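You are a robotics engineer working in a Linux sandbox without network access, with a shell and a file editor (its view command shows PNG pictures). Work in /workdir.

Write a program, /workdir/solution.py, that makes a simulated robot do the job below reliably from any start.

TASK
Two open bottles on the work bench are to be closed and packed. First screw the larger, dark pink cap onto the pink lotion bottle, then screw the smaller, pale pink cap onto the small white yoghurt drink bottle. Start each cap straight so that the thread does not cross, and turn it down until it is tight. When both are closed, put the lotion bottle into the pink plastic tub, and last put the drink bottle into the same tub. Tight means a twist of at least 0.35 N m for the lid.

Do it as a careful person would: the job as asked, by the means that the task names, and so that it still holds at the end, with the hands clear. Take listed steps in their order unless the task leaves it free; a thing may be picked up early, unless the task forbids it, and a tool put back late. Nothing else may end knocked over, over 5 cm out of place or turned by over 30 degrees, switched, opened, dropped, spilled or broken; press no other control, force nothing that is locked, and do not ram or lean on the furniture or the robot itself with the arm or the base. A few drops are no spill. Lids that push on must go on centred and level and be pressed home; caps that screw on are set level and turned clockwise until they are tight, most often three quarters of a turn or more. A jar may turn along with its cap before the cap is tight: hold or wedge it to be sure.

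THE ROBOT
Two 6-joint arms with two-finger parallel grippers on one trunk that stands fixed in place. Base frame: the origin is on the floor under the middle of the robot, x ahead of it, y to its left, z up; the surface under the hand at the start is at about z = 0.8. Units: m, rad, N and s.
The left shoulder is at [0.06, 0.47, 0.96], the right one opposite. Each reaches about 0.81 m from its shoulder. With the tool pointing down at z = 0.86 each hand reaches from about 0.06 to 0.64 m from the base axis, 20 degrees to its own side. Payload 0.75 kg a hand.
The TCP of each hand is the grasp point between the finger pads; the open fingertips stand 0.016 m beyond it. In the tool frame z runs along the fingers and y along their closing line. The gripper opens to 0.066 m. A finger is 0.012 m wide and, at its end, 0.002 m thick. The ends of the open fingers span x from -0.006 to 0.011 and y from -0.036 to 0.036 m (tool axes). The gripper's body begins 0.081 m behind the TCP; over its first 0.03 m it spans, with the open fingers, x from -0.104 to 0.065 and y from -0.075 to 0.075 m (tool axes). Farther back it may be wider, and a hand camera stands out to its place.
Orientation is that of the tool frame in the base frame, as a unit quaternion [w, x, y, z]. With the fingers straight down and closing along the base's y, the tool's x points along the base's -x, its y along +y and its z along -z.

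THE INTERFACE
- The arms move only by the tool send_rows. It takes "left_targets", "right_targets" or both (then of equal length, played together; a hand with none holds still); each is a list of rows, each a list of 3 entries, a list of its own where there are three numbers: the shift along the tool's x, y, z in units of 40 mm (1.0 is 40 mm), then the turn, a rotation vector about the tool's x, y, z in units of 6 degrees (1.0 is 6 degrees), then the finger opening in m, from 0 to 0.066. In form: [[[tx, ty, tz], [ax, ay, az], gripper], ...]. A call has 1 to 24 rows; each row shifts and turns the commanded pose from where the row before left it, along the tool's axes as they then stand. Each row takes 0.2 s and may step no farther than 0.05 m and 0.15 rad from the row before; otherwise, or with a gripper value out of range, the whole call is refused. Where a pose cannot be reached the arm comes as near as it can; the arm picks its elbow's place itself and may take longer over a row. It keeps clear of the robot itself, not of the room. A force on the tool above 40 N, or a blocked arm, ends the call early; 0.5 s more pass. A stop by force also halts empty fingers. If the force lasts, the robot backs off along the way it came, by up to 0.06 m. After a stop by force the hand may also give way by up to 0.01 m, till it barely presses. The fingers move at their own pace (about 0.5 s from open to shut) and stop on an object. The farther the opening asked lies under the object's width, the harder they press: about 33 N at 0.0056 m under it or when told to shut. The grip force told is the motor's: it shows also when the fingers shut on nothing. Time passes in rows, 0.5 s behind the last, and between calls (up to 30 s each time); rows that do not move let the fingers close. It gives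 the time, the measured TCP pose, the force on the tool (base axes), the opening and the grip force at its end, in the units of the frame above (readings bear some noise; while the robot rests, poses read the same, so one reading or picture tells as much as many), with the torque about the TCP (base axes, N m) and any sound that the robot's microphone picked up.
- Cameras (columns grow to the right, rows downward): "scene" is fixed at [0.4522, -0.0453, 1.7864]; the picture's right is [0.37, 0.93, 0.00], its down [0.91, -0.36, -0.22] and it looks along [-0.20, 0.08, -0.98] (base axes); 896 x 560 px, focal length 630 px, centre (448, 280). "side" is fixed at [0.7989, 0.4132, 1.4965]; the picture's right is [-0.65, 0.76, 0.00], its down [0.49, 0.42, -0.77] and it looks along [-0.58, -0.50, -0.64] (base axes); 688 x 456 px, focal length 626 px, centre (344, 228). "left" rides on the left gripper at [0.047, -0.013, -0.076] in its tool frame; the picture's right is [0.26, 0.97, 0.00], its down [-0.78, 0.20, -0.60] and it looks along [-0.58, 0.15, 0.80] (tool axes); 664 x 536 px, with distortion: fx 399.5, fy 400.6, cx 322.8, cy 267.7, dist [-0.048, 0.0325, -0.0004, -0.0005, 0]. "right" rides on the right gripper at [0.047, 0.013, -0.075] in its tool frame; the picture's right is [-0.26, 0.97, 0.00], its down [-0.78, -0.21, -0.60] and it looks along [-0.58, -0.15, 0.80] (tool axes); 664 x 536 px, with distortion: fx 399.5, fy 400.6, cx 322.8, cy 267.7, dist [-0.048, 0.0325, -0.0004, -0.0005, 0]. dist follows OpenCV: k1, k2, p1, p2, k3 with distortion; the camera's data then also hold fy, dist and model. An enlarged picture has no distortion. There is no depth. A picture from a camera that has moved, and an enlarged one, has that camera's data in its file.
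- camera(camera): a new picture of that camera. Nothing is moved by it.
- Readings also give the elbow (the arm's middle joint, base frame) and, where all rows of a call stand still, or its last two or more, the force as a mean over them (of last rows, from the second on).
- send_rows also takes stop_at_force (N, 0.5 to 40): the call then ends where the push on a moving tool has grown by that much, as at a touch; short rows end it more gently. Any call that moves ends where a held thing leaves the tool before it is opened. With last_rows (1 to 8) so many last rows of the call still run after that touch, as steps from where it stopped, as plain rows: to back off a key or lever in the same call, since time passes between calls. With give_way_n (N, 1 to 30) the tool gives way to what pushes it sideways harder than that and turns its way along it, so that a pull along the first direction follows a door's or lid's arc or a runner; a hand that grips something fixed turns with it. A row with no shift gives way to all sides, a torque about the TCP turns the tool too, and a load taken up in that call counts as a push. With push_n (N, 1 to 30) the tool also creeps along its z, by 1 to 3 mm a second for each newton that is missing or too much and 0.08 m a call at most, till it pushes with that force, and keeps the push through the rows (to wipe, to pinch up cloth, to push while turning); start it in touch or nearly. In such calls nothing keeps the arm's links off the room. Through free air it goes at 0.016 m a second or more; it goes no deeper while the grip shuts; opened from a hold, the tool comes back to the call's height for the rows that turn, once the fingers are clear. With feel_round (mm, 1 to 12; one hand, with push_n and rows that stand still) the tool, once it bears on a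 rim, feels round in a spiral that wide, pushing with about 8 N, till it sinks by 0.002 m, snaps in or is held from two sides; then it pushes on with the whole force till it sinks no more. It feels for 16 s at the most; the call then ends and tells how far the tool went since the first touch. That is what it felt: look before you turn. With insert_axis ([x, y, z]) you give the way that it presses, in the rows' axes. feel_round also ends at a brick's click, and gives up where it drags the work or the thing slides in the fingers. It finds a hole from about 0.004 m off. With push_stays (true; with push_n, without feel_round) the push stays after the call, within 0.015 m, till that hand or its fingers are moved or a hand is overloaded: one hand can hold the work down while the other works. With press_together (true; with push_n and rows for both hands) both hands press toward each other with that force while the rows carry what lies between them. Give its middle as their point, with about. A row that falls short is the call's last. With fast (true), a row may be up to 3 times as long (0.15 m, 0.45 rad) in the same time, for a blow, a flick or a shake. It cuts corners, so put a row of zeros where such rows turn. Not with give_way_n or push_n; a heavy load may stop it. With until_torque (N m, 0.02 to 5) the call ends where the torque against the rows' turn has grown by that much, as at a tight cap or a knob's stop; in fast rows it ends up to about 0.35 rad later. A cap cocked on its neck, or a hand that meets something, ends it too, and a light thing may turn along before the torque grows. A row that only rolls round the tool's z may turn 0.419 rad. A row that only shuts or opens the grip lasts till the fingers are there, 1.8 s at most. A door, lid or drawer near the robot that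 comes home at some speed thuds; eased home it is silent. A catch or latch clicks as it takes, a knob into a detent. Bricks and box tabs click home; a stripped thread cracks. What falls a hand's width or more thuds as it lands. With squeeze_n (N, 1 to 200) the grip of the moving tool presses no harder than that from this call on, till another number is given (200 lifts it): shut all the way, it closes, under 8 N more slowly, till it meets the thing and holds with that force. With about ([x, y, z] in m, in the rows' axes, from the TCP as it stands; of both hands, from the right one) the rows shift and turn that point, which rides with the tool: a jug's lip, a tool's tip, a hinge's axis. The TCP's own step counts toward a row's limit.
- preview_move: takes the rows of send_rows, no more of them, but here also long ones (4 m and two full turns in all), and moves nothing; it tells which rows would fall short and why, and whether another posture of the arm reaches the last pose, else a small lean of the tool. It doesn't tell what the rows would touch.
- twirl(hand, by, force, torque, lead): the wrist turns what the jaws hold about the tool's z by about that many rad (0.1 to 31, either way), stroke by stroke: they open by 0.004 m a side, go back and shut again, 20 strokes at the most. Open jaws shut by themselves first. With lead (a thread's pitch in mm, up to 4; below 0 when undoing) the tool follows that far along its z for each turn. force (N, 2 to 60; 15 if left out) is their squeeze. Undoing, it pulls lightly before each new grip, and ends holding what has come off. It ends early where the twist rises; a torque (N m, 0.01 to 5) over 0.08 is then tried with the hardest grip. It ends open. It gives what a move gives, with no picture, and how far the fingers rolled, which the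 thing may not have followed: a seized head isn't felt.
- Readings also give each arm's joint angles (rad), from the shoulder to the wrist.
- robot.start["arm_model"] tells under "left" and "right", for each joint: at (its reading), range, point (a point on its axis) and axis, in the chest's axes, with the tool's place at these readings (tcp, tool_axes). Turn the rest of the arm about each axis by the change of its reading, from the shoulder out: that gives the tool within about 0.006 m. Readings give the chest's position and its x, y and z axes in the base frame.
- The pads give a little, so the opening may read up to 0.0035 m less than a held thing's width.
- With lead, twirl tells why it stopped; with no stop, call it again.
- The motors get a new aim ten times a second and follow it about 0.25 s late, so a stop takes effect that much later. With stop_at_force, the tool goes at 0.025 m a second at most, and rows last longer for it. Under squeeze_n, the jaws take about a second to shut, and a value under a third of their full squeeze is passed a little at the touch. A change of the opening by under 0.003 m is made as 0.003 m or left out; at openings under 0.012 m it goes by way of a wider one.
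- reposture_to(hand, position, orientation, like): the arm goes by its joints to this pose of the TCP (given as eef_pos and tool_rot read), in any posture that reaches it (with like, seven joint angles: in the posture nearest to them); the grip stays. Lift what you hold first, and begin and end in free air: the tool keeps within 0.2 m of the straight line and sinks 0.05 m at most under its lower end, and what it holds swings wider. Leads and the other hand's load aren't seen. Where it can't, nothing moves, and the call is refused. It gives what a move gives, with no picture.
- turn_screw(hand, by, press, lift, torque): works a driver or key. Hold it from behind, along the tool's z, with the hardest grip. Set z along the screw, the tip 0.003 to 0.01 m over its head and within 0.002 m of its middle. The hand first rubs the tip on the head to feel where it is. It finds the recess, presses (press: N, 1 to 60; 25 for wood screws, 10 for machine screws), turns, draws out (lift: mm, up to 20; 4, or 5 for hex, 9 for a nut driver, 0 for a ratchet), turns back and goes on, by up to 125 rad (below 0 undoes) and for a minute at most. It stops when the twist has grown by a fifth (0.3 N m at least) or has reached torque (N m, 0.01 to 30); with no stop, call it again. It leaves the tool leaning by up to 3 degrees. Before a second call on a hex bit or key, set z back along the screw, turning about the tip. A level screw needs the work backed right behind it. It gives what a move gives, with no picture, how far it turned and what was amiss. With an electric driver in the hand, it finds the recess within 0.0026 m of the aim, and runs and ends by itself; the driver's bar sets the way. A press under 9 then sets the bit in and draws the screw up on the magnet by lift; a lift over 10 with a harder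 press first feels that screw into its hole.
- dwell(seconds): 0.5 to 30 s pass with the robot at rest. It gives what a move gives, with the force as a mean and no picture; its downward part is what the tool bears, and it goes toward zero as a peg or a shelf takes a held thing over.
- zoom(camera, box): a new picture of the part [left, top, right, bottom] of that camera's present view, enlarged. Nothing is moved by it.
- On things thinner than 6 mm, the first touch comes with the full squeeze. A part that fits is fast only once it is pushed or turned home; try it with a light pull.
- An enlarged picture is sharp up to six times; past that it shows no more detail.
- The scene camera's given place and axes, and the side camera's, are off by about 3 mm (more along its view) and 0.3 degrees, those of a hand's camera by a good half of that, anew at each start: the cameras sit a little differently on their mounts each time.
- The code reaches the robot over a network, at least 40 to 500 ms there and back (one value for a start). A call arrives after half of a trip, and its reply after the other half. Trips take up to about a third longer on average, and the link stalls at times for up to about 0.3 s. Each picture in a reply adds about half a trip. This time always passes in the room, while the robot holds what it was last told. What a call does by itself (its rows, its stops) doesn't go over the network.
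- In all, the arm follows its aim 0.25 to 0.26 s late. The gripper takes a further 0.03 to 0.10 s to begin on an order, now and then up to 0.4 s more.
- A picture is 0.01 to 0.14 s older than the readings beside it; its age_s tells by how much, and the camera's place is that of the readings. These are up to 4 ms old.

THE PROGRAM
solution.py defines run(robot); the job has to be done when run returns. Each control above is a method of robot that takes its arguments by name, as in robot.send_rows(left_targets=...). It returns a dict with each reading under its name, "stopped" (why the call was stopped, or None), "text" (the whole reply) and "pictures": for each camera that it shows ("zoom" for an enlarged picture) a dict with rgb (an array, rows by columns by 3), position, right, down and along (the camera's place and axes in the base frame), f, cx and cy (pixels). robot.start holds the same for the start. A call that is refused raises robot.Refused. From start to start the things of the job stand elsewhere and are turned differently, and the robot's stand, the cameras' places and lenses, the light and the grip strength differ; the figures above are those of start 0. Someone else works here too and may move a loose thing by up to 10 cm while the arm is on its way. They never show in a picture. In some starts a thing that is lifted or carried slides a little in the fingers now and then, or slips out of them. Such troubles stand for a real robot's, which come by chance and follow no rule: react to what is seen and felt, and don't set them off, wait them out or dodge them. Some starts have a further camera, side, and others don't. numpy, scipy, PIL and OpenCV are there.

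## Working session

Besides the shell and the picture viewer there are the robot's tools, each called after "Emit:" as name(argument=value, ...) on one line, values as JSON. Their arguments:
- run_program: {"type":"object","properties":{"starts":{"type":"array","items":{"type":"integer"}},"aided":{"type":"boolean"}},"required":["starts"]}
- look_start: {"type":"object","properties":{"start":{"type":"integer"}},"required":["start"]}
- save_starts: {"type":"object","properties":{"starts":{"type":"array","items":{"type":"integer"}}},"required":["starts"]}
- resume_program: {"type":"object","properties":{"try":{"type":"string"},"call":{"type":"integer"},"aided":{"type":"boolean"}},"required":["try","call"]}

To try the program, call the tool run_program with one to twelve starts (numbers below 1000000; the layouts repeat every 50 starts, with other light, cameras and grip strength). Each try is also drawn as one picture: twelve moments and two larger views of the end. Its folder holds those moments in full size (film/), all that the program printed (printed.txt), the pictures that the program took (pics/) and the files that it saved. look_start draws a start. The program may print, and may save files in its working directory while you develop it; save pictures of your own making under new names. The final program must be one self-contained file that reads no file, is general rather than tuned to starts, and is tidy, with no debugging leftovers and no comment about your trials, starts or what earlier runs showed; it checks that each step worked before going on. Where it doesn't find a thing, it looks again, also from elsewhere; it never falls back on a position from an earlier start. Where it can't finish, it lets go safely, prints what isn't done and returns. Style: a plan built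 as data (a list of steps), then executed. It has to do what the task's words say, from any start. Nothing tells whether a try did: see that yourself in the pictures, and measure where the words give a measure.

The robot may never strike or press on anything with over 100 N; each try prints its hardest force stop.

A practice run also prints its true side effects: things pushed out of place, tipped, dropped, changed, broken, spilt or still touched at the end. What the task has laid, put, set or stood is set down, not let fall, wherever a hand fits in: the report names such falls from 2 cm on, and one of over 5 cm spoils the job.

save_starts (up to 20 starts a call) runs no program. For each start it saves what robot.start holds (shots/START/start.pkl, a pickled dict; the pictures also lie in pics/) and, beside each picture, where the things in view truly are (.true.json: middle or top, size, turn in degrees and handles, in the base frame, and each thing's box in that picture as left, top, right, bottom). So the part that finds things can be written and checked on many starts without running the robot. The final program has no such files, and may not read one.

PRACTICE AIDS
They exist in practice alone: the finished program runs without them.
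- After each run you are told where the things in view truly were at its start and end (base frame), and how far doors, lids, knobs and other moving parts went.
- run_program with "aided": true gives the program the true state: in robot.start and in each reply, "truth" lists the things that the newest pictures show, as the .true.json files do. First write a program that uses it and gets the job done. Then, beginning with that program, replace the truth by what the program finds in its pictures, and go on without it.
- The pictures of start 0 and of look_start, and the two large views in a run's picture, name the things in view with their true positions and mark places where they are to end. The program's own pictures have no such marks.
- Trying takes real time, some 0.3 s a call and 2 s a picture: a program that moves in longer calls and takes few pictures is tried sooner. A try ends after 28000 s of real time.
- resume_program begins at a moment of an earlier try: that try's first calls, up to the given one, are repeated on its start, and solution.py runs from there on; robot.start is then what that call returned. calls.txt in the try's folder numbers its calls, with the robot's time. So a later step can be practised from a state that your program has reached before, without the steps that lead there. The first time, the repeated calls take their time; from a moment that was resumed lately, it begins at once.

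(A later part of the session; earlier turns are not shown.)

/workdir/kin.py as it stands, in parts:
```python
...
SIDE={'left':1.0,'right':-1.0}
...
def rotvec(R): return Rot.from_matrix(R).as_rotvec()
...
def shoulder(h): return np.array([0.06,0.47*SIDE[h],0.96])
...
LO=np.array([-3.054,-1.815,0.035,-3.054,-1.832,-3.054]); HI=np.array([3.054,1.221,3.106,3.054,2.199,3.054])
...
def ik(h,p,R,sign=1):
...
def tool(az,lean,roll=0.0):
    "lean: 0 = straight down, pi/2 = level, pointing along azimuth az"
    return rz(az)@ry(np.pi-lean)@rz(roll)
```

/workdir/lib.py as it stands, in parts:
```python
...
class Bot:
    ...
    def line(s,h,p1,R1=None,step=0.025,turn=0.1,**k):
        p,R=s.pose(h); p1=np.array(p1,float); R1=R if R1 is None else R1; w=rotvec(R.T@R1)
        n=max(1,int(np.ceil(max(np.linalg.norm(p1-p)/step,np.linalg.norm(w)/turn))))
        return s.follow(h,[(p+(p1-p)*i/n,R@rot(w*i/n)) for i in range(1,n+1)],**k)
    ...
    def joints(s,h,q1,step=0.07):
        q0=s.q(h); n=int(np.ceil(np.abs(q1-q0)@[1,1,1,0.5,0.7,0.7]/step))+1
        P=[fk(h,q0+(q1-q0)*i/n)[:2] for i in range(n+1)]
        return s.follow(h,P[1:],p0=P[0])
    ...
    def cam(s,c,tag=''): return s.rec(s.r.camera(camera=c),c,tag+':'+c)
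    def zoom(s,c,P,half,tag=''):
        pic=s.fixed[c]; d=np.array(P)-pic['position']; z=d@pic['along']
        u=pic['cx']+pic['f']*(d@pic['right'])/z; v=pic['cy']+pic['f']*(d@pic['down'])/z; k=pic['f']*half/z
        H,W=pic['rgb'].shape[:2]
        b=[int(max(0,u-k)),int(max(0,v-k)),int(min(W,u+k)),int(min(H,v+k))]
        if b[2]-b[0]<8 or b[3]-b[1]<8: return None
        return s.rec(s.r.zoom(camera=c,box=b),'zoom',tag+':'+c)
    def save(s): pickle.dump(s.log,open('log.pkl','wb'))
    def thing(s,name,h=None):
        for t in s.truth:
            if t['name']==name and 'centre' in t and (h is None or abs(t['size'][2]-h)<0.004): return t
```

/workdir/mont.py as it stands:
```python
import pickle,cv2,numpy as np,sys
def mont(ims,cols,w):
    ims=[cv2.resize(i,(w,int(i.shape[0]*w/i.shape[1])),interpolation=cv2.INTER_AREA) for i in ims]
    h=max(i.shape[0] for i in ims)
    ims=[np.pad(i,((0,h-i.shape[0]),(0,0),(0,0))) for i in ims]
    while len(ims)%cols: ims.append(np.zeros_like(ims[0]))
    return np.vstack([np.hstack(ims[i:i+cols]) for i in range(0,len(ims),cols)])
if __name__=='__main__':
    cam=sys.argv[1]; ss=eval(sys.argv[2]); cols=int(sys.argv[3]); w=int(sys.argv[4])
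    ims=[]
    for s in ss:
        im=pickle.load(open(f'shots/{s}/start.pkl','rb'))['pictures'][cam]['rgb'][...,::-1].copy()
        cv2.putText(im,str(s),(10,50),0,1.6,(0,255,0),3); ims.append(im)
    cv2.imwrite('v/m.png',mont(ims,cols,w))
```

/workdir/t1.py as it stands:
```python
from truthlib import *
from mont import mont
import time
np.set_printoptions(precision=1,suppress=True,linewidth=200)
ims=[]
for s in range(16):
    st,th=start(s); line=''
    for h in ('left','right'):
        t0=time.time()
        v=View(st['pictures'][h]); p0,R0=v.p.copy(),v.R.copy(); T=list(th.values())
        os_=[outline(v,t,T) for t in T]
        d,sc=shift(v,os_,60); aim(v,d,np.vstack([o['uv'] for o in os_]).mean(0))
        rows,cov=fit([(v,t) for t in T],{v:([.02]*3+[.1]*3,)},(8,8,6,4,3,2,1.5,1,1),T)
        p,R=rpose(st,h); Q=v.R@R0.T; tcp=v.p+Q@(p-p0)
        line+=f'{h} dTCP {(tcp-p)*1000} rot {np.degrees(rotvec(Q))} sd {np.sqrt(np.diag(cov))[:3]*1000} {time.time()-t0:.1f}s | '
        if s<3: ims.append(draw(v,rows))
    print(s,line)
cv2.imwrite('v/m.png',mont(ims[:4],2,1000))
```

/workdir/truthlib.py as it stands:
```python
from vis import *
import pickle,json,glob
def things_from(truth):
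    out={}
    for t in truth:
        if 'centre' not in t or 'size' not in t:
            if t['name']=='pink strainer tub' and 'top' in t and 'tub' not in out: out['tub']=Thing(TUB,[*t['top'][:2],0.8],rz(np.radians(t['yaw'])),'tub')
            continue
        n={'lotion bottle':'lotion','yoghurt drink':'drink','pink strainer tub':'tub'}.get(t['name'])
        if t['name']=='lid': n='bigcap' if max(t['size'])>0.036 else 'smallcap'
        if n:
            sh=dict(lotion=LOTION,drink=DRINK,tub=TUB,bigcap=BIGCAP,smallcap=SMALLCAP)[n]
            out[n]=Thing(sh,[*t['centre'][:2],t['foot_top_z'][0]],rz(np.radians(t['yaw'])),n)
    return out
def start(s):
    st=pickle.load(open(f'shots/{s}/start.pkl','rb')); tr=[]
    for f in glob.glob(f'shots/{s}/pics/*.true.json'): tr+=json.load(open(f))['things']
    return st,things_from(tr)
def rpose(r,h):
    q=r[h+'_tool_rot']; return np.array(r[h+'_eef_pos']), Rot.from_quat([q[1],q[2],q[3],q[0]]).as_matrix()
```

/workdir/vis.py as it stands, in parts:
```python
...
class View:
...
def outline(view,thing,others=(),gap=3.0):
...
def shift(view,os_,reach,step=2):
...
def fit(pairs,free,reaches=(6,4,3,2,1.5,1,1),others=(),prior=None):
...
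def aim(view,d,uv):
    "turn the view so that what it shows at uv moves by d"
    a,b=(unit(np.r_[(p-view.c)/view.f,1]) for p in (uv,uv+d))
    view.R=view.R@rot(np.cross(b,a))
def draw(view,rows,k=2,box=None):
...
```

View /workdir/v/m.png

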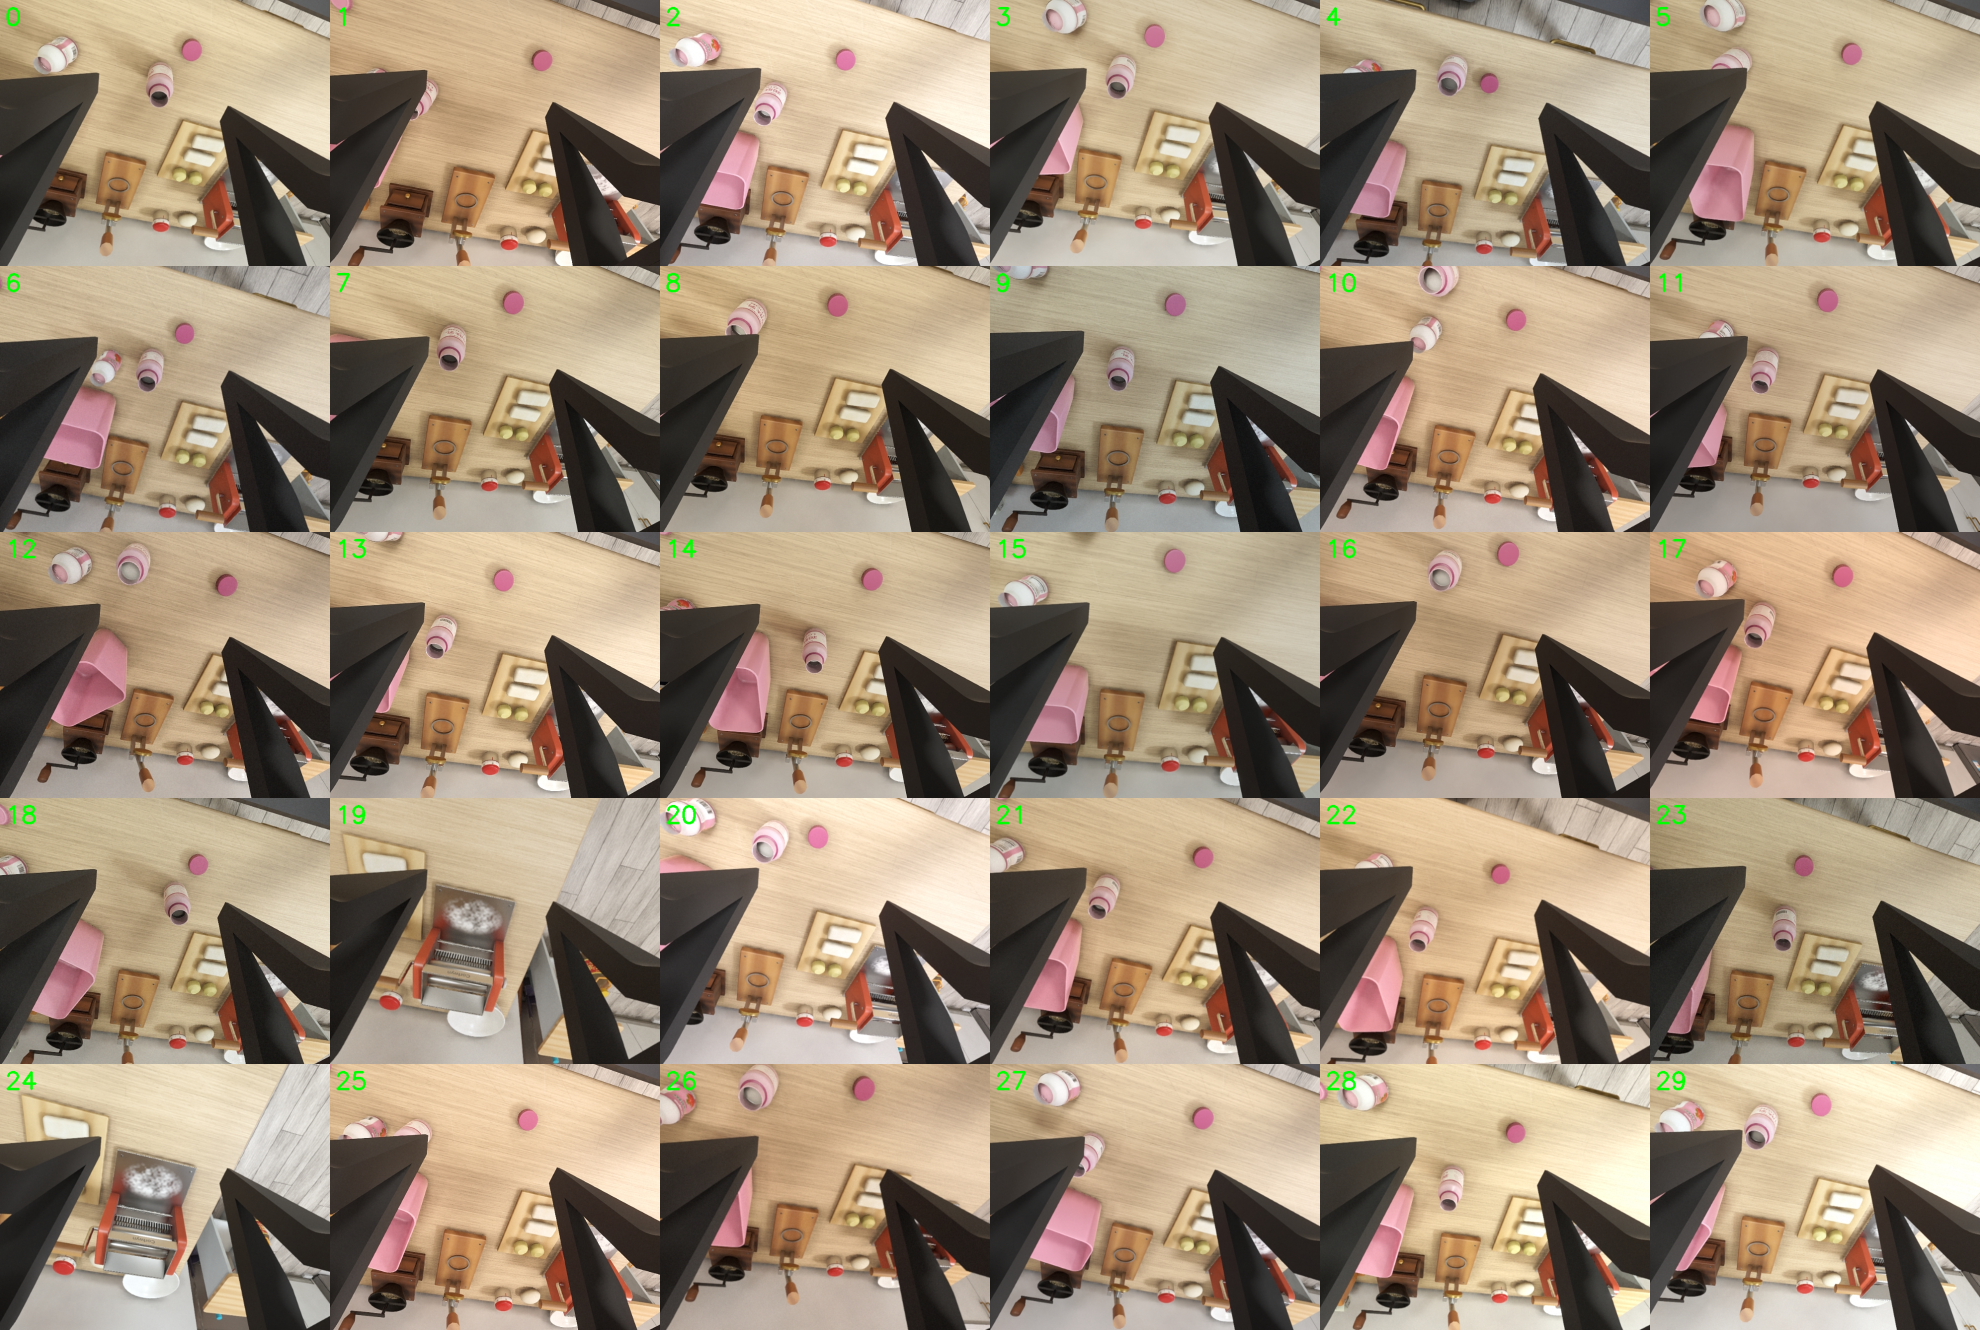

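```bash
cd /workdir; sed -i "s/        d,sc=shift(v,os_,60)/        if sum(len(o['uv']) for o in os_)<100: continue\n        d,sc=shift(v,os_,60)/; s/range(16)/range(30)/; s/ims\[:4\],2,1000/ims[:2],2,1000/" t1.py; python3 t1.py
```

```text
0 left dTCP [-3.  -8.7 -1.4] rot [-1.7 -2.1  2.9] sd [0.8 0.9 0.4] 0.3s | right dTCP [-2.4  8.9  0.7] rot [ 0.3 -2.2  2.3] sd [0.4 0.6 0.4] 0.3s | 
1 left dTCP [-4.1  4.4  4.5] rot [-1.6  3.   1.1] sd [1.4 0.8 0.5] 0.3s | right dTCP [-2.  -0.8  2.5] rot [ 2.   1.9 -1.8] sd [0.6 1.2 0.5] 0.3s | 
2 left dTCP [-0.  -1.1 -0.3] rot [-2.4  1.8 -0.6] sd [0.4 0.7 0.4] 0.3s | right dTCP [ 0.1 -2.9  3.7] rot [ 0.8  2.  -1.2] sd [0.6 1.7 0.7] 0.3s | 
3 left dTCP [2.4 1.2 0.8] rot [-0.  -1.2  0.7] sd [0.5 0.8 0.4] 0.3s | right dTCP [ 3.7  3.4 -1.7] rot [-2.7 -3.  -1. ] sd [0.4 0.6 0.3] 0.3s | 
4 left dTCP [-1.8  3.2 -0.5] rot [-1.   2.4 -2.1] sd [0.4 0.6 0.6] 0.3s | right dTCP [1.5 0.5 0.6] rot [-2.4 -1.8  1.2] sd [0.4 0.9 0.4] 0.3s | 
5 left dTCP [ 0.6 -0.1  1.3] rot [-1.2  1.3  1. ] sd [0.4 0.8 0.4] 0.3s | right dTCP [-1.  -0.1  2.2] rot [ 0.6  1.5 -0.3] sd [0.4 0.7 0.4] 0.3s | 
6 left dTCP [-5.3  0.7  2.2] rot [-4.5  2.6 -0.9] sd [0.6 1.  0.5] 0.2s | 
7 left dTCP [ 4.4  2.9 -2.3] rot [ 3.8 -2.1  2.1] sd [1.2 1.2 0.7] 0.3s | right dTCP [-5.7  3.5  0.7] rot [4.1 2.2 2. ] sd [0.4 0.5 0.3] 0.3s | 
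8 left dTCP [ 3.8 -4.5 -2.6] rot [ 1.2 -3.1 -0.5] sd [1.1 1.2 0.5] 0.3s | right dTCP [-1.7 -7.2  6. ] rot [1.6 2.1 1. ] sd [0.4 0.7 0.3] 0.3s | 
9 left dTCP [ 5.9  9.2 -1.5] rot [ 0.7  1.6 -3.4] sd [0.6 0.8 0.4] 0.3s | right dTCP [ 4.4  4.4 -3.2] rot [-1.6 -1.8  0.9] sd [0.5 0.7 0.3] 0.3s | 
10 left dTCP [-7.3 -3.8  1.2] rot [-2.1 -0.3 -0.6] sd [0.5 0.6 0.5] 0.3s | right dTCP [ 1.6 -6.9 -1.4] rot [-1.1  1.1 -2. ] sd [0.4 0.9 0.4] 0.3s | 
11 left dTCP [ 6.3  2.2 -0.9] rot [ 2.7 -3.1  0.2] sd [0.6 0.8 0.5] 0.3s | right dTCP [ 3.5  6.  -2. ] rot [-2.1 -4.6 -5.1] sd [0.4 0.8 0.4] 0.3s | 
12 left dTCP [-1.5 -6.2 -0.7] rot [-0.5 -1.7  1. ] sd [0.3 0.4 0.3] 0.3s | right dTCP [ 2.3  1.9 -0.4] rot [-0.5 -2.2  2.9] sd [0.4 0.9 0.4] 0.3s | 
13 left dTCP [-1.4  3.5  0.2] rot [-0.1  2.4  0. ] sd [0.9 0.9 0.4] 0.3s | right dTCP [-2.1  1.2  0.3] rot [1.8 1.6 1.7] sd [0.5 0.6 0.4] 0.3s | 
14 left dTCP [-4.5 -4.1 -0.8] rot [-0.4 -0.9 -1.5] sd [0.6 0.6 0.5] 0.3s | right dTCP [-1.4  3.8  1.1] rot [-0.3 -0.6  6.7] sd [0.6 0.6 0.5] 0.3s | 
15 left dTCP [ 3.1  6.1 -2.1] rot [ 0.4  2.8 -4.7] sd [0.5 1.  0.5] 0.3s | right dTCP [-1.2 -6.8  0.5] rot [ 0.2  2.2 -2.7] sd [0.6 1.5 0.6] 0.3s | 
16 left dTCP [-1.3  0.   2.6] rot [ 0.5 -1.   0.6] sd [0.9 0.9 0.7] 0.3s | right dTCP [ -9.3  -4.6 -13.5] rot [-0.3 -4.  -1.5] sd [1.  0.9 1. ] 0.3s | 
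17 left dTCP [ 3.6  1.4 -0.8] rot [ 1.5 -1.4  4.8] sd [0.5 0.8 0.4] 0.3s | right dTCP [ 4.7 -9.3  2. ] rot [-4.5 -0.1  1.6] sd [0.5 0.9 0.4] 0.3s | 
18 left dTCP [-1.4  4.5  2.7] rot [-0.8  3.1 -1. ] sd [0.4 0.8 0.5] 0.3s | right dTCP [-2.5  1.3  0.6] rot [1.2 0.6 4. ] sd [0.4 0.6 0.4] 0.3s | 
19 right dTCP [-1.8 -1.3  2.7] rot [-0.3  0.2 -1.8] sd [0.4 0.9 0.4] 0.2s | 
20 left dTCP [ 0.3 -2.2  0.4] rot [ 0.8 -1.7  2.7] sd [0.5 0.5 0.4] 0.3s | right dTCP [ 2.  -5.8 -3. ] rot [0.2 1.8 2.1] sd [0.5 0.7 0.4] 0.3s | 
21 left dTCP [-2.7 -2.5 -3.3] rot [-1.2 -0.7  2.3] sd [0.4 0.6 0.4] 0.3s | right dTCP [ 3.6  1.1 -0.5] rot [-2.4 -1.5  4.7] sd [0.5 1.1 0.5] 0.3s | 
22 left dTCP [ 6.2 15.3  0.2] rot [1.6 3.2 0.6] sd [0.5 0.8 0.5] 0.3s | right dTCP [ 6.2 -5.9 -0.7] rot [-2.3  0.4  2.1] sd [0.4 1.2 0.6] 0.3s | 
23 left dTCP [ 8.1 15.3 -3.1] rot [1.9 2.8 1. ] sd [0.6 0.8 0.8] 0.3s | right dTCP [ 0.9 -3.9  2. ] rot [-1.4  1.1 -2.3] sd [0.4 1.1 0.4] 0.3s | 
24 right dTCP [ 5.2 -7.1 -4.2] rot [-3.7 -2.  -0.3] sd [0.6 0.9 0.6] 0.3s | 
25 left dTCP [1.8 7.9 3.9] rot [-0.4  3.3  0. ] sd [0.6 0.9 0.5] 0.3s | right dTCP [-1.2  1.3 -4.4] rot [-0.6 -0.4  1.2] sd [0.4 0.8 0.4] 0.3s | 
26 left dTCP [ 4.5 -5.3 -3. ] rot [ 3.5 -5.6 -0.4] sd [0.3 0.4 0.3] 0.3s | right dTCP [-3.   4.2 -0.8] rot [ 2.  -1.1 -2.9] sd [0.5 0.8 0.4] 0.3s | 
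27 left dTCP [-4.8 -9.4 -3.2] rot [-2.1 -0.7  1.5] sd [0.4 0.8 0.3] 0.3s | right dTCP [7.2 1.7 0. ] rot [-3.4 -4.7 -2.9] sd [0.3 0.6 0.4] 0.3s | 
28 left dTCP [-0.8 -0.3 -0.5] rot [ 1.  -0.4 -2.5] sd [0.4 0.5 0.3] 0.3s | right dTCP [-0.1 -2.5  2.4] rot [-2.7 -0.6 -2.8] sd [0.5 0.5 0.6] 0.3s | 
29 left dTCP [ 7.6  5.7 -2.3] rot [ 2.4 -1.3  1.3] sd [0.5 0.5 0.4] 0.3s | right dTCP [ 6.2 -3.2 -2.7] rot [-3.  -1.9 -3.6] sd [0.4 0.9 0.4] 0.3s | 
```

View /workdir/v/m.png

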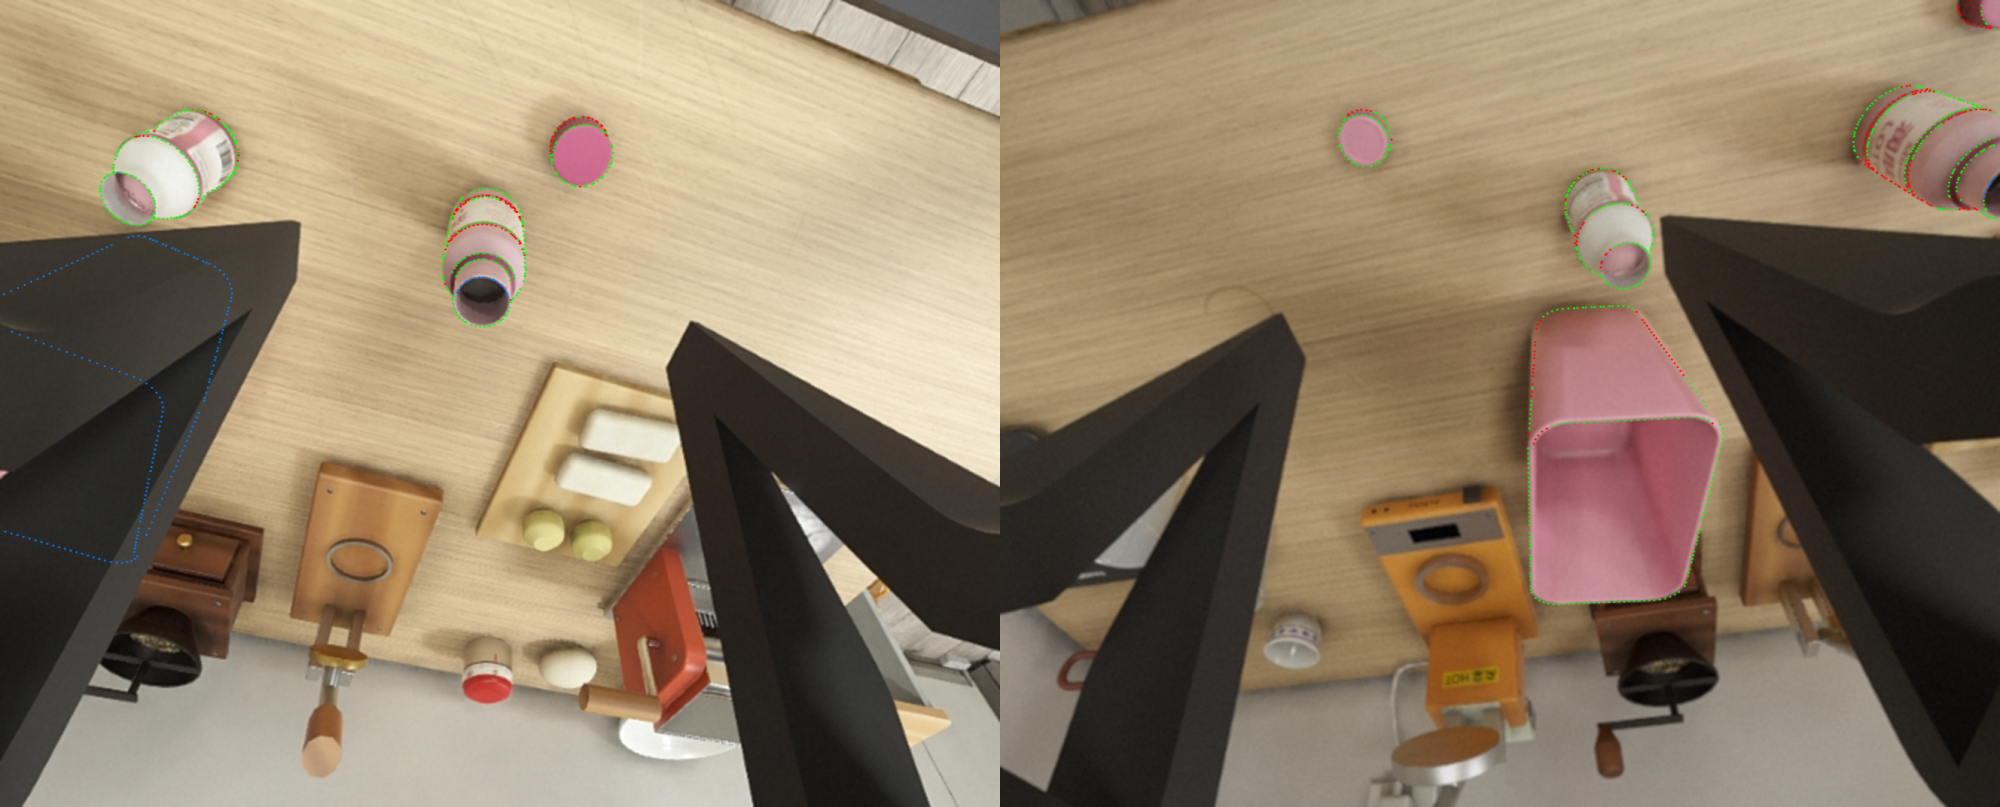

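```bash
cd /workdir; cat > solution.py <<'E'
import sys; sys.path.insert(0,'/workdir')
from lib import *
PARK=np.array([0.1,-0.4,1.5,0,1.7,0])
def azim(h,P): d=np.array(P)-shoulder(h); return np.arctan2(d[1],d[0])
def run(robot):
    b=Bot(robot); b.fixed=robot.start['pictures']; T0=robot.start['truth']
    P={n:np.array(b.thing(*k)['centre']) for n,k in dict(lotion=('lotion bottle',),drink=('yoghurt drink',),big=('lid',0.02),small=('lid',0.01)).items()}
    tub=np.array([t for t in T0 if 'top' in t and 'tub' in t['name']][0]['top'])
    for h in SIDE: b.joints(h,PARK)
    b.cam('scene','all')
    for c in ('scene','side'): b.zoom(c,[0.42,0,0.85],0.25,'all')
    for h,cap,bot in (('left','big','lotion'),('right','small','drink')):
        def go(p,R,tag,sign=1,j=False):
            q=ik(h,p,R,sign)
            if q is None or (q<LO).any() or (q>HI).any(): print('skip',tag,q); return
            if j: b.joints(h,q)
            else: b.line(h,p,R)
            b.line(h,p,R); b.cam(h,tag)
        c=P[cap]; az=azim(h,c)
        go(np.r_[c[:2],1.0],tool(az,0),cap,j=True)
        for roll in (0.8,-0.8,0): go(np.r_[c[:2],0.93],tool(az,0,roll),cap)
        for z in (0.88,0.85,0.835): go(np.r_[c[:2],z],tool(az,0),cap)
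        b.line(h,np.r_[c[:2],0.98])
        c=P[bot]; az=azim(h,c); r=np.linalg.norm((c-shoulder(h))[:2])
        c=c-np.array([np.cos(az),np.sin(az),0])*max(0,r-0.55)
        top=0.916 if bot=='lotion' else 0.903
        for roll in (0,1.2,2.4,-1.2): go(np.r_[c[:2],top+0.07],tool(az,0,roll),bot,j=True)
        for roll in (0,0.8): go(np.r_[c[:2],top+0.035],tool(az,0,roll),bot,j=True)
        b.line(h,np.r_[c[:2],0.99])
        az=azim(h,tub); e=np.array([np.cos(az),np.sin(az),0])
        for back,z,lean in ((0.15,1.07,0.5),(0.05,1.08,0.85),(0.02,1.02,0.7)):
            go(np.r_[tub[:2],z]-e*back,tool(az,lean),'tub',j=True)
        o=P['drink' if h=='left' else 'lotion']; az=azim(h,o); e=np.array([np.cos(az),np.sin(az),0])
        b.joints(h,ik(h,np.r_[o[:2],1.06]-e*0.1,tool(az,0.6)))
        go(np.r_[o[:2],1.02]-e*0.1,tool(az,1.45),'level',sign=-1,j=True)
        b.joints(h,PARK*[0,1,1,1,1,1]+[b.q(h)[0],0,0,0,0,0])
        o=P[bot]; az=azim(h,o); e=np.array([np.cos(az),np.sin(az),0])
        go(np.r_[o[:2],0.98]-e*0.08,tool(az,1.45),'level',sign=-1,j=True)
        for back,z in ((0.08,0.90),(0.05,0.885)): go(np.r_[o[:2],z]-e*back,tool(az,1.45),'level',sign=-1)
        b.line(h,np.r_[o[:2],1.02]-e*0.1)
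        b.joints(h,PARK)
    for l in b.log: l['truth']=T0
    b.save()
E
```

```text
(no output)
```

Emit:
run_program(starts=[41,21,29], aided=true)

```text
start 41: the program ran to its end; ended at 297 s after 158 calls; force stops 0; side effects: none; picture: runs/006_start41/film.png
truly, at the start (base frame, m): lotion bottle middle [0.404, 0.104, 0.858], turned 68.0 degrees; yoghurt drink middle [0.421, -0.066, 0.851], turned -179.0 degrees; pink strainer tub top [0.576, -0.007, 0.804], turned 89.0 degrees; lid middle [0.3, -0.15, 0.805], turned -90.0 degrees; lid middle [0.3, 0.23, 0.81], turned -90.0 degrees; pink strainer tub middle [0.576, -0.007, 0.876], turned 89.0 degrees
truly, at the end (base frame, m): lotion bottle middle [0.404, 0.104, 0.858], turned 68.0 degrees; yoghurt drink middle [0.421, -0.066, 0.851], turned -179.0 degrees; pink strainer tub top [0.576, -0.007, 0.804], turned 89.0 degrees; lid middle [0.3, -0.15, 0.805], turned -90.0 degrees; cup sealer lever middle [0.725, -0.2, 1.033], turned to -0.0 degrees (shut 0.0, open 44.0); cup sealer power switch middle [0.626, -0.155, 0.817], turned to -10.0 degrees (shut -10.0, open 10.0); pink strainer tub middle [0.576, -0.007, 0.876], turned 89.0 degrees; takeaway cup middle [0.53, -0.44, 0.848], turned -90.0 degrees; takeaway cup middle [0.62, -0.39, 0.848], turned -90.0 degrees; takeaway cup middle [0.68, -0.475, 0.848], turned -90.0 degrees; cup sealer middle [0.777, -0.2, 0.887], turned -90.0 degrees; sesame mill crank middle [0.82, -0.056, 0.978], turned to -0.0 degrees (shut 0.0, open 360.0); stiff noodle dough bar middle [0.5, 0.36, 0.821], turned -86.0 degrees
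truly, parts that move: cake press lever turns from 0 (shut) to 44 (open) degrees: -0 at the start, -0 to -0 on the way, -0 at the end; cup sealer lever turns from 0 (shut) to 44 (open) degrees: -0 at the start, -0 to -0 on the way, -0 at the end; pastry tool drawer slides from 0 (shut) to 328 (open) mm: 0 at the start, 0 to 0 on the way, 0 at the end; cup sealer power switch turns from -10 (shut) to 10 (open) degrees: -10 at the start, -10 to -10 on the way, -10 at the end; sesame mill drawer slides from 0 (shut) to 74 (open) mm: 0 at the start, 0 to 0 on the way, 0 at the end; sesame mill crank turns from 0 (shut) to 360 (open) degrees: -0 at the start, -0 to -0 on the way, -0 at the end; noodle press crank turns from 0 (shut) to 360 (open) degrees: 0 at the start, 0 to 0 on the way, 0 at the end; noodle press roller turns from 0 (shut) to 360 (open) degrees: -0 at the start, -0 to -0 on the way, -0 at the end

start 21: the program ran to its end; ended at 291 s after 154 calls; force stops 1, the hardest at 40 N; side effects: none; picture: runs/006_start21/film.png
truly, at the start (base frame, m): lotion bottle middle [0.418, 0.061, 0.858], turned 94.0 degrees; yoghurt drink middle [0.4, -0.137, 0.851], turned 29.0 degrees; pink strainer tub top [0.613, -0.028, 0.804], turned 1.0 degrees; lid middle [0.3, -0.15, 0.805], turned -90.0 degrees; lid middle [0.3, 0.23, 0.81], turned -90.0 degrees; pink strainer tub middle [0.613, -0.028, 0.876], turned 1.0 degrees
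truly, at the end (base frame, m): lotion bottle middle [0.418, 0.061, 0.858], turned 94.0 degrees; yoghurt drink middle [0.4, -0.137, 0.851], turned 29.0 degrees; pink strainer tub top [0.613, -0.028, 0.804], turned 1.0 degrees; takeaway cup middle [0.53, -0.44, 0.848], turned -90.0 degrees; sauce dish middle [0.32, -0.6, 0.812], turned -90.0 degrees; takeaway cup middle [0.62, -0.39, 0.848], turned -90.0 degrees; kitchen scale tare button middle [0.484, -0.655, 0.819], slid to -0.0 (shut 0.0, open 0.002); stiff noodle dough bar middle [0.5, 0.36, 0.821], turned -86.0 degrees; lid middle [0.3, -0.15, 0.805], turned -90.0 degrees
truly, parts that move: cake press lever turns from 0 (shut) to 44 (open) degrees: -0 at the start, -0 to -0 on the way, -0 at the end; cup sealer lever turns from 0 (shut) to 44 (open) degrees: -0 at the start, -0 to -0 on the way, -0 at the end; pastry tool drawer slides from 0 (shut) to 328 (open) mm: 0 at the start, 0 to 0 on the way, 0 at the end; cup sealer power switch turns from -10 (shut) to 10 (open) degrees: -10 at the start, -10 to -10 on the way, -10 at the end; sesame mill drawer slides from 0 (shut) to 74 (open) mm: 0 at the start, 0 to 0 on the way, 0 at the end; sesame mill crank turns from 0 (shut) to 360 (open) degrees: -0 at the start, -0 to -0 on the way, -0 at the end; clip drawer slides from 0 (shut) to 328 (open) mm: 0 at the start, 0 to 0 on the way, 0 at the end; kitchen scale tare button slides from 0 (shut) to 2 (open) mm: -0 at the start, -0 to -0 on the way, -0 at the end
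skip tub None
STOP stopped in row 6 (left hand): the force on the tool passed its limit at 40 N (the readings are from after the stop); the commanded pose is now the measured one

start 29: the program ran to its end; ended at 305 s after 155 calls; force stops 0; side effects: none; picture: runs/006_start29/film.png
truly, at the start (base frame, m): lotion bottle middle [0.354, 0.082, 0.858], turned -123.0 degrees; yoghurt drink middle [0.382, -0.055, 0.851], turned -158.0 degrees; pink strainer tub top [0.591, -0.054, 0.804], turned -22.0 degrees; lid middle [0.3, 0.18, 0.81], turned -90.0 degrees; lid middle [0.3, -0.2, 0.805], turned -90.0 degrees; stiff noodle dough bar middle [0.5, 0.31, 0.821], turned -86.0 degrees; pink strainer tub middle [0.591, -0.054, 0.876], turned -22.0 degrees
truly, at the end (base frame, m): lotion bottle middle [0.354, 0.082, 0.858], turned -123.0 degrees; yoghurt drink middle [0.382, -0.055, 0.851], turned -158.0 degrees; pink strainer tub top [0.591, -0.054, 0.804], turned -22.0 degrees; takeaway cup middle [0.53, -0.49, 0.848], turned -90.0 degrees; sauce dish middle [0.32, -0.65, 0.812], turned -90.0 degrees
truly, parts that move: noodle press crank turns from 0 (shut) to 360 (open) degrees: 0 at the start, 0 to 0 on the way, 0 at the end; cup sealer lever turns from 0 (shut) to 44 (open) degrees: -0 at the start, -0 to -0 on the way, -0 at the end; pastry tool drawer slides from 0 (shut) to 328 (open) mm: 0 at the start, 0 to 0 on the way, 0 at the end; cake press lever turns from 0 (shut) to 44 (open) degrees: -0 at the start, -0 to -0 on the way, -0 at the end; cup sealer power switch turns from -10 (shut) to 10 (open) degrees: -10 at the start, -10 to -10 on the way, -10 at the end; sesame mill crank turns from 0 (shut) to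 360 (open) degrees: -0 at the start, -0 to -0 on the way, -0 at the end; sesame mill drawer slides from 0 (shut) to 74 (open) mm: 0 at the start, 0 to 0 on the way, 0 at the end; clip drawer slides from 0 (shut) to 328 (open) mm: 0 at the start, 0 to 0 on the way, 0 at the end
skip tub None
```

```bash
cd /workdir; grep -n -i -B2 -A2 stop runs/006_start21/calls.txt | head -20; cat > t2.py <<'E'
from truthlib import *
from mont import mont
import sys
np.set_printoptions(precision=1,suppress=True,linewidth=200)
out=[]; ims=[]
for run in ('006_start41','006_start21','006_start29'):
    log=pickle.load(open(f'runs/{run}/log.pkl','rb')); th=things_from(log[0]['truth']); T=list(th.values())
    for i,l in enumerate(log):
        h=l['tag'].split(':')[1]
        if h not in SIDE: continue
        v=View(l['pic']); p0,R0=v.p.copy(),v.R.copy()
        os_=[outline(v,t,T) for t in T]
        d,sc=shift(v,os_,70); aim(v,d,np.vstack([o['uv'] for o in os_]).mean(0))
        rows,cov=fit([(v,t) for t in T],{v:([.02]*3+[.1]*3,)},(16,12,8,8,6,4,3,2,1.5,1,1),T)
        p,R=rpose(l['read'],h); Q=v.R@R0.T; tcp=v.p+Q@(p-p0); q=np.array(l['read'][h+'_joint angles'])[[0,1,3,4,5,6]]
        g=sum(((o['s']>0.05)&(abs(o['d'])<1.2)).sum() for o in rows if o)/sum(o['seen'].sum() for o in rows if o)
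        if run[-2:]=='41': print(i,l['tag'],q,f'dTCP {(tcp-p)*1000} rot {np.degrees(rotvec(Q))} tool {np.degrees(R.T@rotvec(Q))} sd {np.degrees(np.sqrt(np.diag(cov))[3:])} good {g:.2f}')
        out.append(dict(run=run,i=i,h=h,q=q,p=v.p,R=v.R,p0=p0,R0=R0,cov=cov,g=g,tag=l['tag']))
        if run[-2:]=='41' and i in (9,14,21,30,35,42): ims.append(draw(v,rows))
pickle.dump(out,open('v/fits.pkl','wb'))
cv2.imwrite('v/m.png',mont(ims,3,664))
E
python3 t2.py
```

```text
3 big:left [ 0.8 -0.   1.8 -0.   1.4 -0. ] dTCP [-3.6 -5.  -3. ] rot [-2.6  0.  10.1] tool [  1.8  -1.8 -10.1] sd [0.1 0.1 0. ] good 0.78
4 big:left [ 0.8  0.   2.  -0.   1.1 -0.8] dTCP [-3.2 -5.5 -3.3] rot [-2.5 -0.2 10.7] tool [ -0.2  -2.5 -10.7] sd [0.  0.1 0. ] good 0.81
5 big:left [0.8 0.  2.  0.  1.1 0.8] dTCP [-3.3 -5.6  3.1] rot [-1.2  0.9 -4.1] tool [1.2 0.9 4.1] sd [0.8 0.6 0.2] good 0.27
6 big:left [ 0.8  0.   2.  -0.   1.1  0. ] dTCP [-3.8 -5.2 -3.5] rot [-2.7 -0.3 11. ] tool [  1.7  -2.1 -11. ] sd [0.1 0.1 0. ] good 0.81
7 big:left [ 0.8  0.1  2.1  0.   1.  -0. ] dTCP [-2.1 -4.7  0.1] rot [-1.6  0.5 11.2] tool [  1.5  -0.7 -11.2] sd [0.1 0.1 0. ] good 0.74
8 big:left [ 0.8  0.2  2.1  0.   0.9 -0. ] dTCP [-3.6 -3.2  0.1] rot [-1.6 -0.2 -1.5] tool [ 1.  -1.3  1.5] sd [0.2 0.3 0.1] good 0.38
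9 big:left [0.8 0.2 2.1 0.  0.8 0. ] dTCP [-2.7 -2.4  0. ] rot [-2.2  0.5 -1.5] tool [ 2.  -1.2  1.5] sd [0.2 0.3 0. ] good 0.39
10 lotion:left [ 0.8  0.5  1.  -0.   1.6  0. ] dTCP [-3.1 -4.7 -2.3] rot [-2.4  0.6  0.4] tool [ 2.1 -1.3 -0.5] sd [0.1 0.1 0.1] good 0.44
11 lotion:left [ 0.8  0.5  1.1  0.   1.6 -1.2] dTCP [-4.3 -4.7 -1.7] rot [-2.3  0.4  0.7] tool [-0.6 -2.2 -0.7] sd [0.1 0.1 0.1] good 0.42
12 lotion:left [ 0.8  0.5  1.1  0.   1.6 -2.4] dTCP [-4.1 -4.  -1.6] rot [-2.   0.4  0.8] tool [-2.1 -0.2 -0.8] sd [0.1 0.1 0.1] good 0.44
13 lotion:left [0.8 0.5 1.1 0.  1.6 1.2] dTCP [-2.3 -3.7 -2.4] rot [-2.3  0.5  3.4] tool [ 2.   1.3 -3.4] sd [0.1 0.1 0.1] good 0.50
14 lotion:left [ 0.8  0.5  1.2 -0.   1.4 -0. ] dTCP [-2.8 -4.3 -2. ] rot [-2.4  0.6 -0.3] tool [ 2.1 -1.4  0.2] sd [0.1 0.1 0.1] good 0.46
15 lotion:left [ 0.8  0.5  1.2 -0.   1.4 -0.8] dTCP [-3.8 -4.2 -1.7] rot [-2.3  0.4  0.2] tool [ 0.3 -2.3 -0.2] sd [0.1 0.1 0.1] good 0.42
16 tub:left [ 0.7  0.3  1.2  0.   1.1 -0. ] dTCP [ 1.4 -1.9 -1.4] rot [-6.4  2.8  7.5] tool [ 2.1 -2.3 -9.8] sd [0.1 0.1 0.1] good 0.84
17 tub:left [ 0.7  0.5  1.  -0.   0.8  0. ] dTCP [-9.3 10.1 -1.8] rot [-9.6  1.1  3.2] tool [ 2.7 -5.7 -8.1] sd [1.8 2.9 2.5] good 0.98
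18 tub:left [ 0.7  0.8  0.6  0.   1.  -0. ] dTCP [2.3 5.5 4.6] rot [-8.   5.6  4.8] tool [ 4.3 -1.4 -9.9] sd [1.9 1.8 2.7] good 1.00
19 level:left [ 1.   0.2  2.1  0.  -0.6 -0. ] dTCP [ -4.5 -10.5  -5.5] rot [ 2.5  2.6 -9.3] tool [9.3 3.6 0.3] sd [0.5 0.5 2.8] good 0.45
20 level:left [ 0.8  0.   2.6 -0.  -0.9  0. ] dTCP [5.5 3.2 1. ] rot [3.1 5.6 0.5] tool [-0.3  6.1 -2. ] sd [0.2 0.3 2.6] good 0.13
21 level:left [ 0.8  0.4  2.6 -0.  -1.2 -0. ] dTCP [-1.9  5.3  4.4] rot [ -3.6  -1.  -15.8] tool [15.9 -3.4  0.2] sd [0.1 0.3 0.1] good 0.22
22 level:left [ 0.8  0.5  2.5  0.  -1.2  0. ] dTCP [-13.5  -0.2   8.5] rot [-6.7 -8.5 -7.1] tool [  6.8 -10.6   2.4] sd [0.2 0.1 0.3] good 0.18
23 small:right [ 0.9  0.2  1.6 -0.   1.4  0. ] dTCP [-1.  -1.5 -0.5] rot [ 0.7  3.2 -4.1] tool [-3.   1.4  4.1] sd [0.1 0.1 0. ] good 0.72
24 small:right [0.9 0.2 1.7 0.  1.2 0.8] dTCP [ 2.  -4.2  0.5] rot [ 1.2  4.3 -4.3] tool [-1.8  4.1  4.3] sd [0.2 0.2 0.1] good 0.70
25 small:right [ 0.9  0.2  1.7 -0.   1.2 -0.8] dTCP [ 1.7 -1.3  2.5] rot [ 0.5  4.4 -4.3] tool [-4.3 -1.1  4.2] sd [0.1 0.2 0. ] good 0.55
26 small:right [ 0.9  0.2  1.7  0.   1.2 -0. ] dTCP [ 0.7 -1.8 -0.3] rot [ 0.7  3.5 -4.6] tool [-3.2  1.5  4.6] sd [0.  0.1 0. ] good 0.66
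27 small:right [0.9 0.3 1.8 0.  1.  0. ] dTCP [ 1.  -2.  -0.7] rot [ 0.9  3.3 -5. ] tool [-3.2  1.3  5. ] sd [0.  0.1 0. ] good 0.63
28 small:right [ 0.9  0.3  1.9 -0.   1.  -0. ] dTCP [ 1.6 -2.5 -1. ] rot [ 0.9  3.6 -5.2] tool [-3.4  1.4  5.1] sd [0.  0.1 0. ] good 0.68
29 small:right [ 0.9  0.4  1.9 -0.   0.9  0. ] dTCP [ 0.7 -2.3 -1.6] rot [ 0.8  1.4 -0.6] tool [-1.6  0.2  0.6] sd [0.2 0.3 0.1] good 0.43
30 drink:right [0.8 0.7 0.7 0.  1.7 0. ] dTCP [ 0.5 -4.1 -0.6] rot [ 1.4  3.  -3.5] tool [-3.2  1.   3.5] sd [0.1 0.1 0.1] good 0.74
31 drink:right [0.8 0.7 0.8 0.  1.7 1.2] dTCP [ 0.  -6.5  0.1] rot [ 1.7  3.1 -3. ] tool [-0.5  3.5  2.9] sd [0.1 0.  0. ] good 0.72
32 drink:right [0.8 0.7 0.8 0.  1.7 2.4] dTCP [-1.9 -6.5 -0.7] rot [ 1.5  3.1 -3.1] tool [3.1 1.5 3.1] sd [0.1 0.1 0.1] good 0.76
33 drink:right [ 0.8  0.7  0.8 -0.   1.7 -1.2] dTCP [-1.1 -2.6  1.1] rot [ 0.6  2.7 -3.3] tool [-2.1 -1.8  3.3] sd [0.1 0.1 0. ] good 0.49
34 drink:right [0.8 0.7 0.9 0.  1.5 0. ] dTCP [ 1.  -4.2 -1. ] rot [ 1.3  3.1 -3.9] tool [-3.2  1.1  4. ] sd [0.1 0.  0.1] good 0.66
35 drink:right [0.8 0.7 0.9 0.  1.5 0.8] dTCP [ 0.9 -5.3 -0.6] rot [ 1.6  3.3 -3.1] tool [-1.7  3.2  3.1] sd [0.1 0.1 0.1] good 0.67
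36 tub:right [ 0.7  0.3  1.2 -0.   1.1  0. ] dTCP [ 4.  -4.1 -4.7] rot [ 3.1  3.7 -3.1] tool [-2.8  0.7  5. ] sd [0.1 0.1 0.1] good 0.76
37 tub:right [ 0.7  0.5  1.   0.   0.8 -0. ] dTCP [-4.3 -8.8 -2.3] rot [ 3.3  1.5 -2.8] tool [-0.1 -1.1  4.5] sd [1.9 2.2 2.2] good 1.00
38 tub:right [ 0.7  0.7  0.7 -0.   1.  -0. ] dTCP [ 2.9 -8.3 -0.3] rot [ 3.1  4.  -3. ] tool [-1.8  0.9  5.5] sd [2.  1.6 2.7] good 0.97
39 level:right [ 1.   0.3  2.  -0.  -0.6 -0. ] dTCP [18.2 -5.2 -0.5] rot [ 1.6  4.9 -4.2] tool [3.5 1.2 5.5] sd [0.3 0.4 1.7] good 0.96
40 level:right [ 0.8  0.1  2.4 -0.  -0.8  0. ] dTCP [15.3 -2.7  2.6] rot [ 2.4  5.6 -5.9] tool [5.1 1.9 6.4] sd [0.1 0.2 2.9] good 0.17
41 level:right [ 0.8  0.4  2.4  0.  -1.2 -0. ] dTCP [ 4.9 20.  -4.7] rot [-4.   2.4  0.1] tool [ 0.   4.6 -0.9] sd [0.1 0.2 0.1] good 0.16
42 level:right [ 0.8  0.5  2.3 -0.  -1.1  0. ] dTCP [-6.   8.4 -1. ] rot [-2.8  3.5 -0.1] tool [0.  4.4 0.8] sd [0.1 0.2 0.1] good 0.15/workdir/vis.py:168: RuntimeWarning: invalid value encountered in scalar divide
  return np.array([d[i],d[j]]),S.max()/len(uv)
/workdir/t2.py:13: RuntimeWarning: Mean of empty slice.
  d,sc=shift(v,os_,70); aim(v,d,np.vstack([o['uv'] for o in os_]).mean(0))
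numpy/_core/_methods.py:136: RuntimeWarning: invalid value encountered in divide
  ret = um.true_divide(
numpy/linalg/_linalg.py:2431: RuntimeWarning: invalid value encountered in det
  r = _umath_linalg.det(a, signature=signature)
Traceback (most recent call last):
  File "/workdir/t2.py", line 14, in <module>
    rows,cov=fit([(v,t) for t in T],{v:([.02]*3+[.1]*3,)},(16,12,8,8,6,4,3,2,1.5,1,1),T)
             ~~~^^^^^^^^^^^^^^^^^^^^^^^^^^^^^^^^^^^^^^^^^^^^^^^^^^^^^^^^^^^^^^^^^^^^^^^^
  File "/workdir/vis.py", line 188, in fit
    e[i:i+6]=np.r_[p+R@piv[id(b)]-b.p-b.R@piv[id(b)],rotvec(R@b.R.T)]
                                                     ~~~~~~^^^^^^^^^
  File "/workdir/kin.py", line 6, in rotvec
    def rotvec(R): return Rot.from_matrix(R).as_rotvec()
                          ~~~~~~~~~~~~~~~^^^
  File "scipy/spatial/transform/_rotation.pyx", line 1159, in scipy.spatial.transform._rotation.Rotation.from_matrix
numpy.linalg.LinAlgError: SVD did not converge
```

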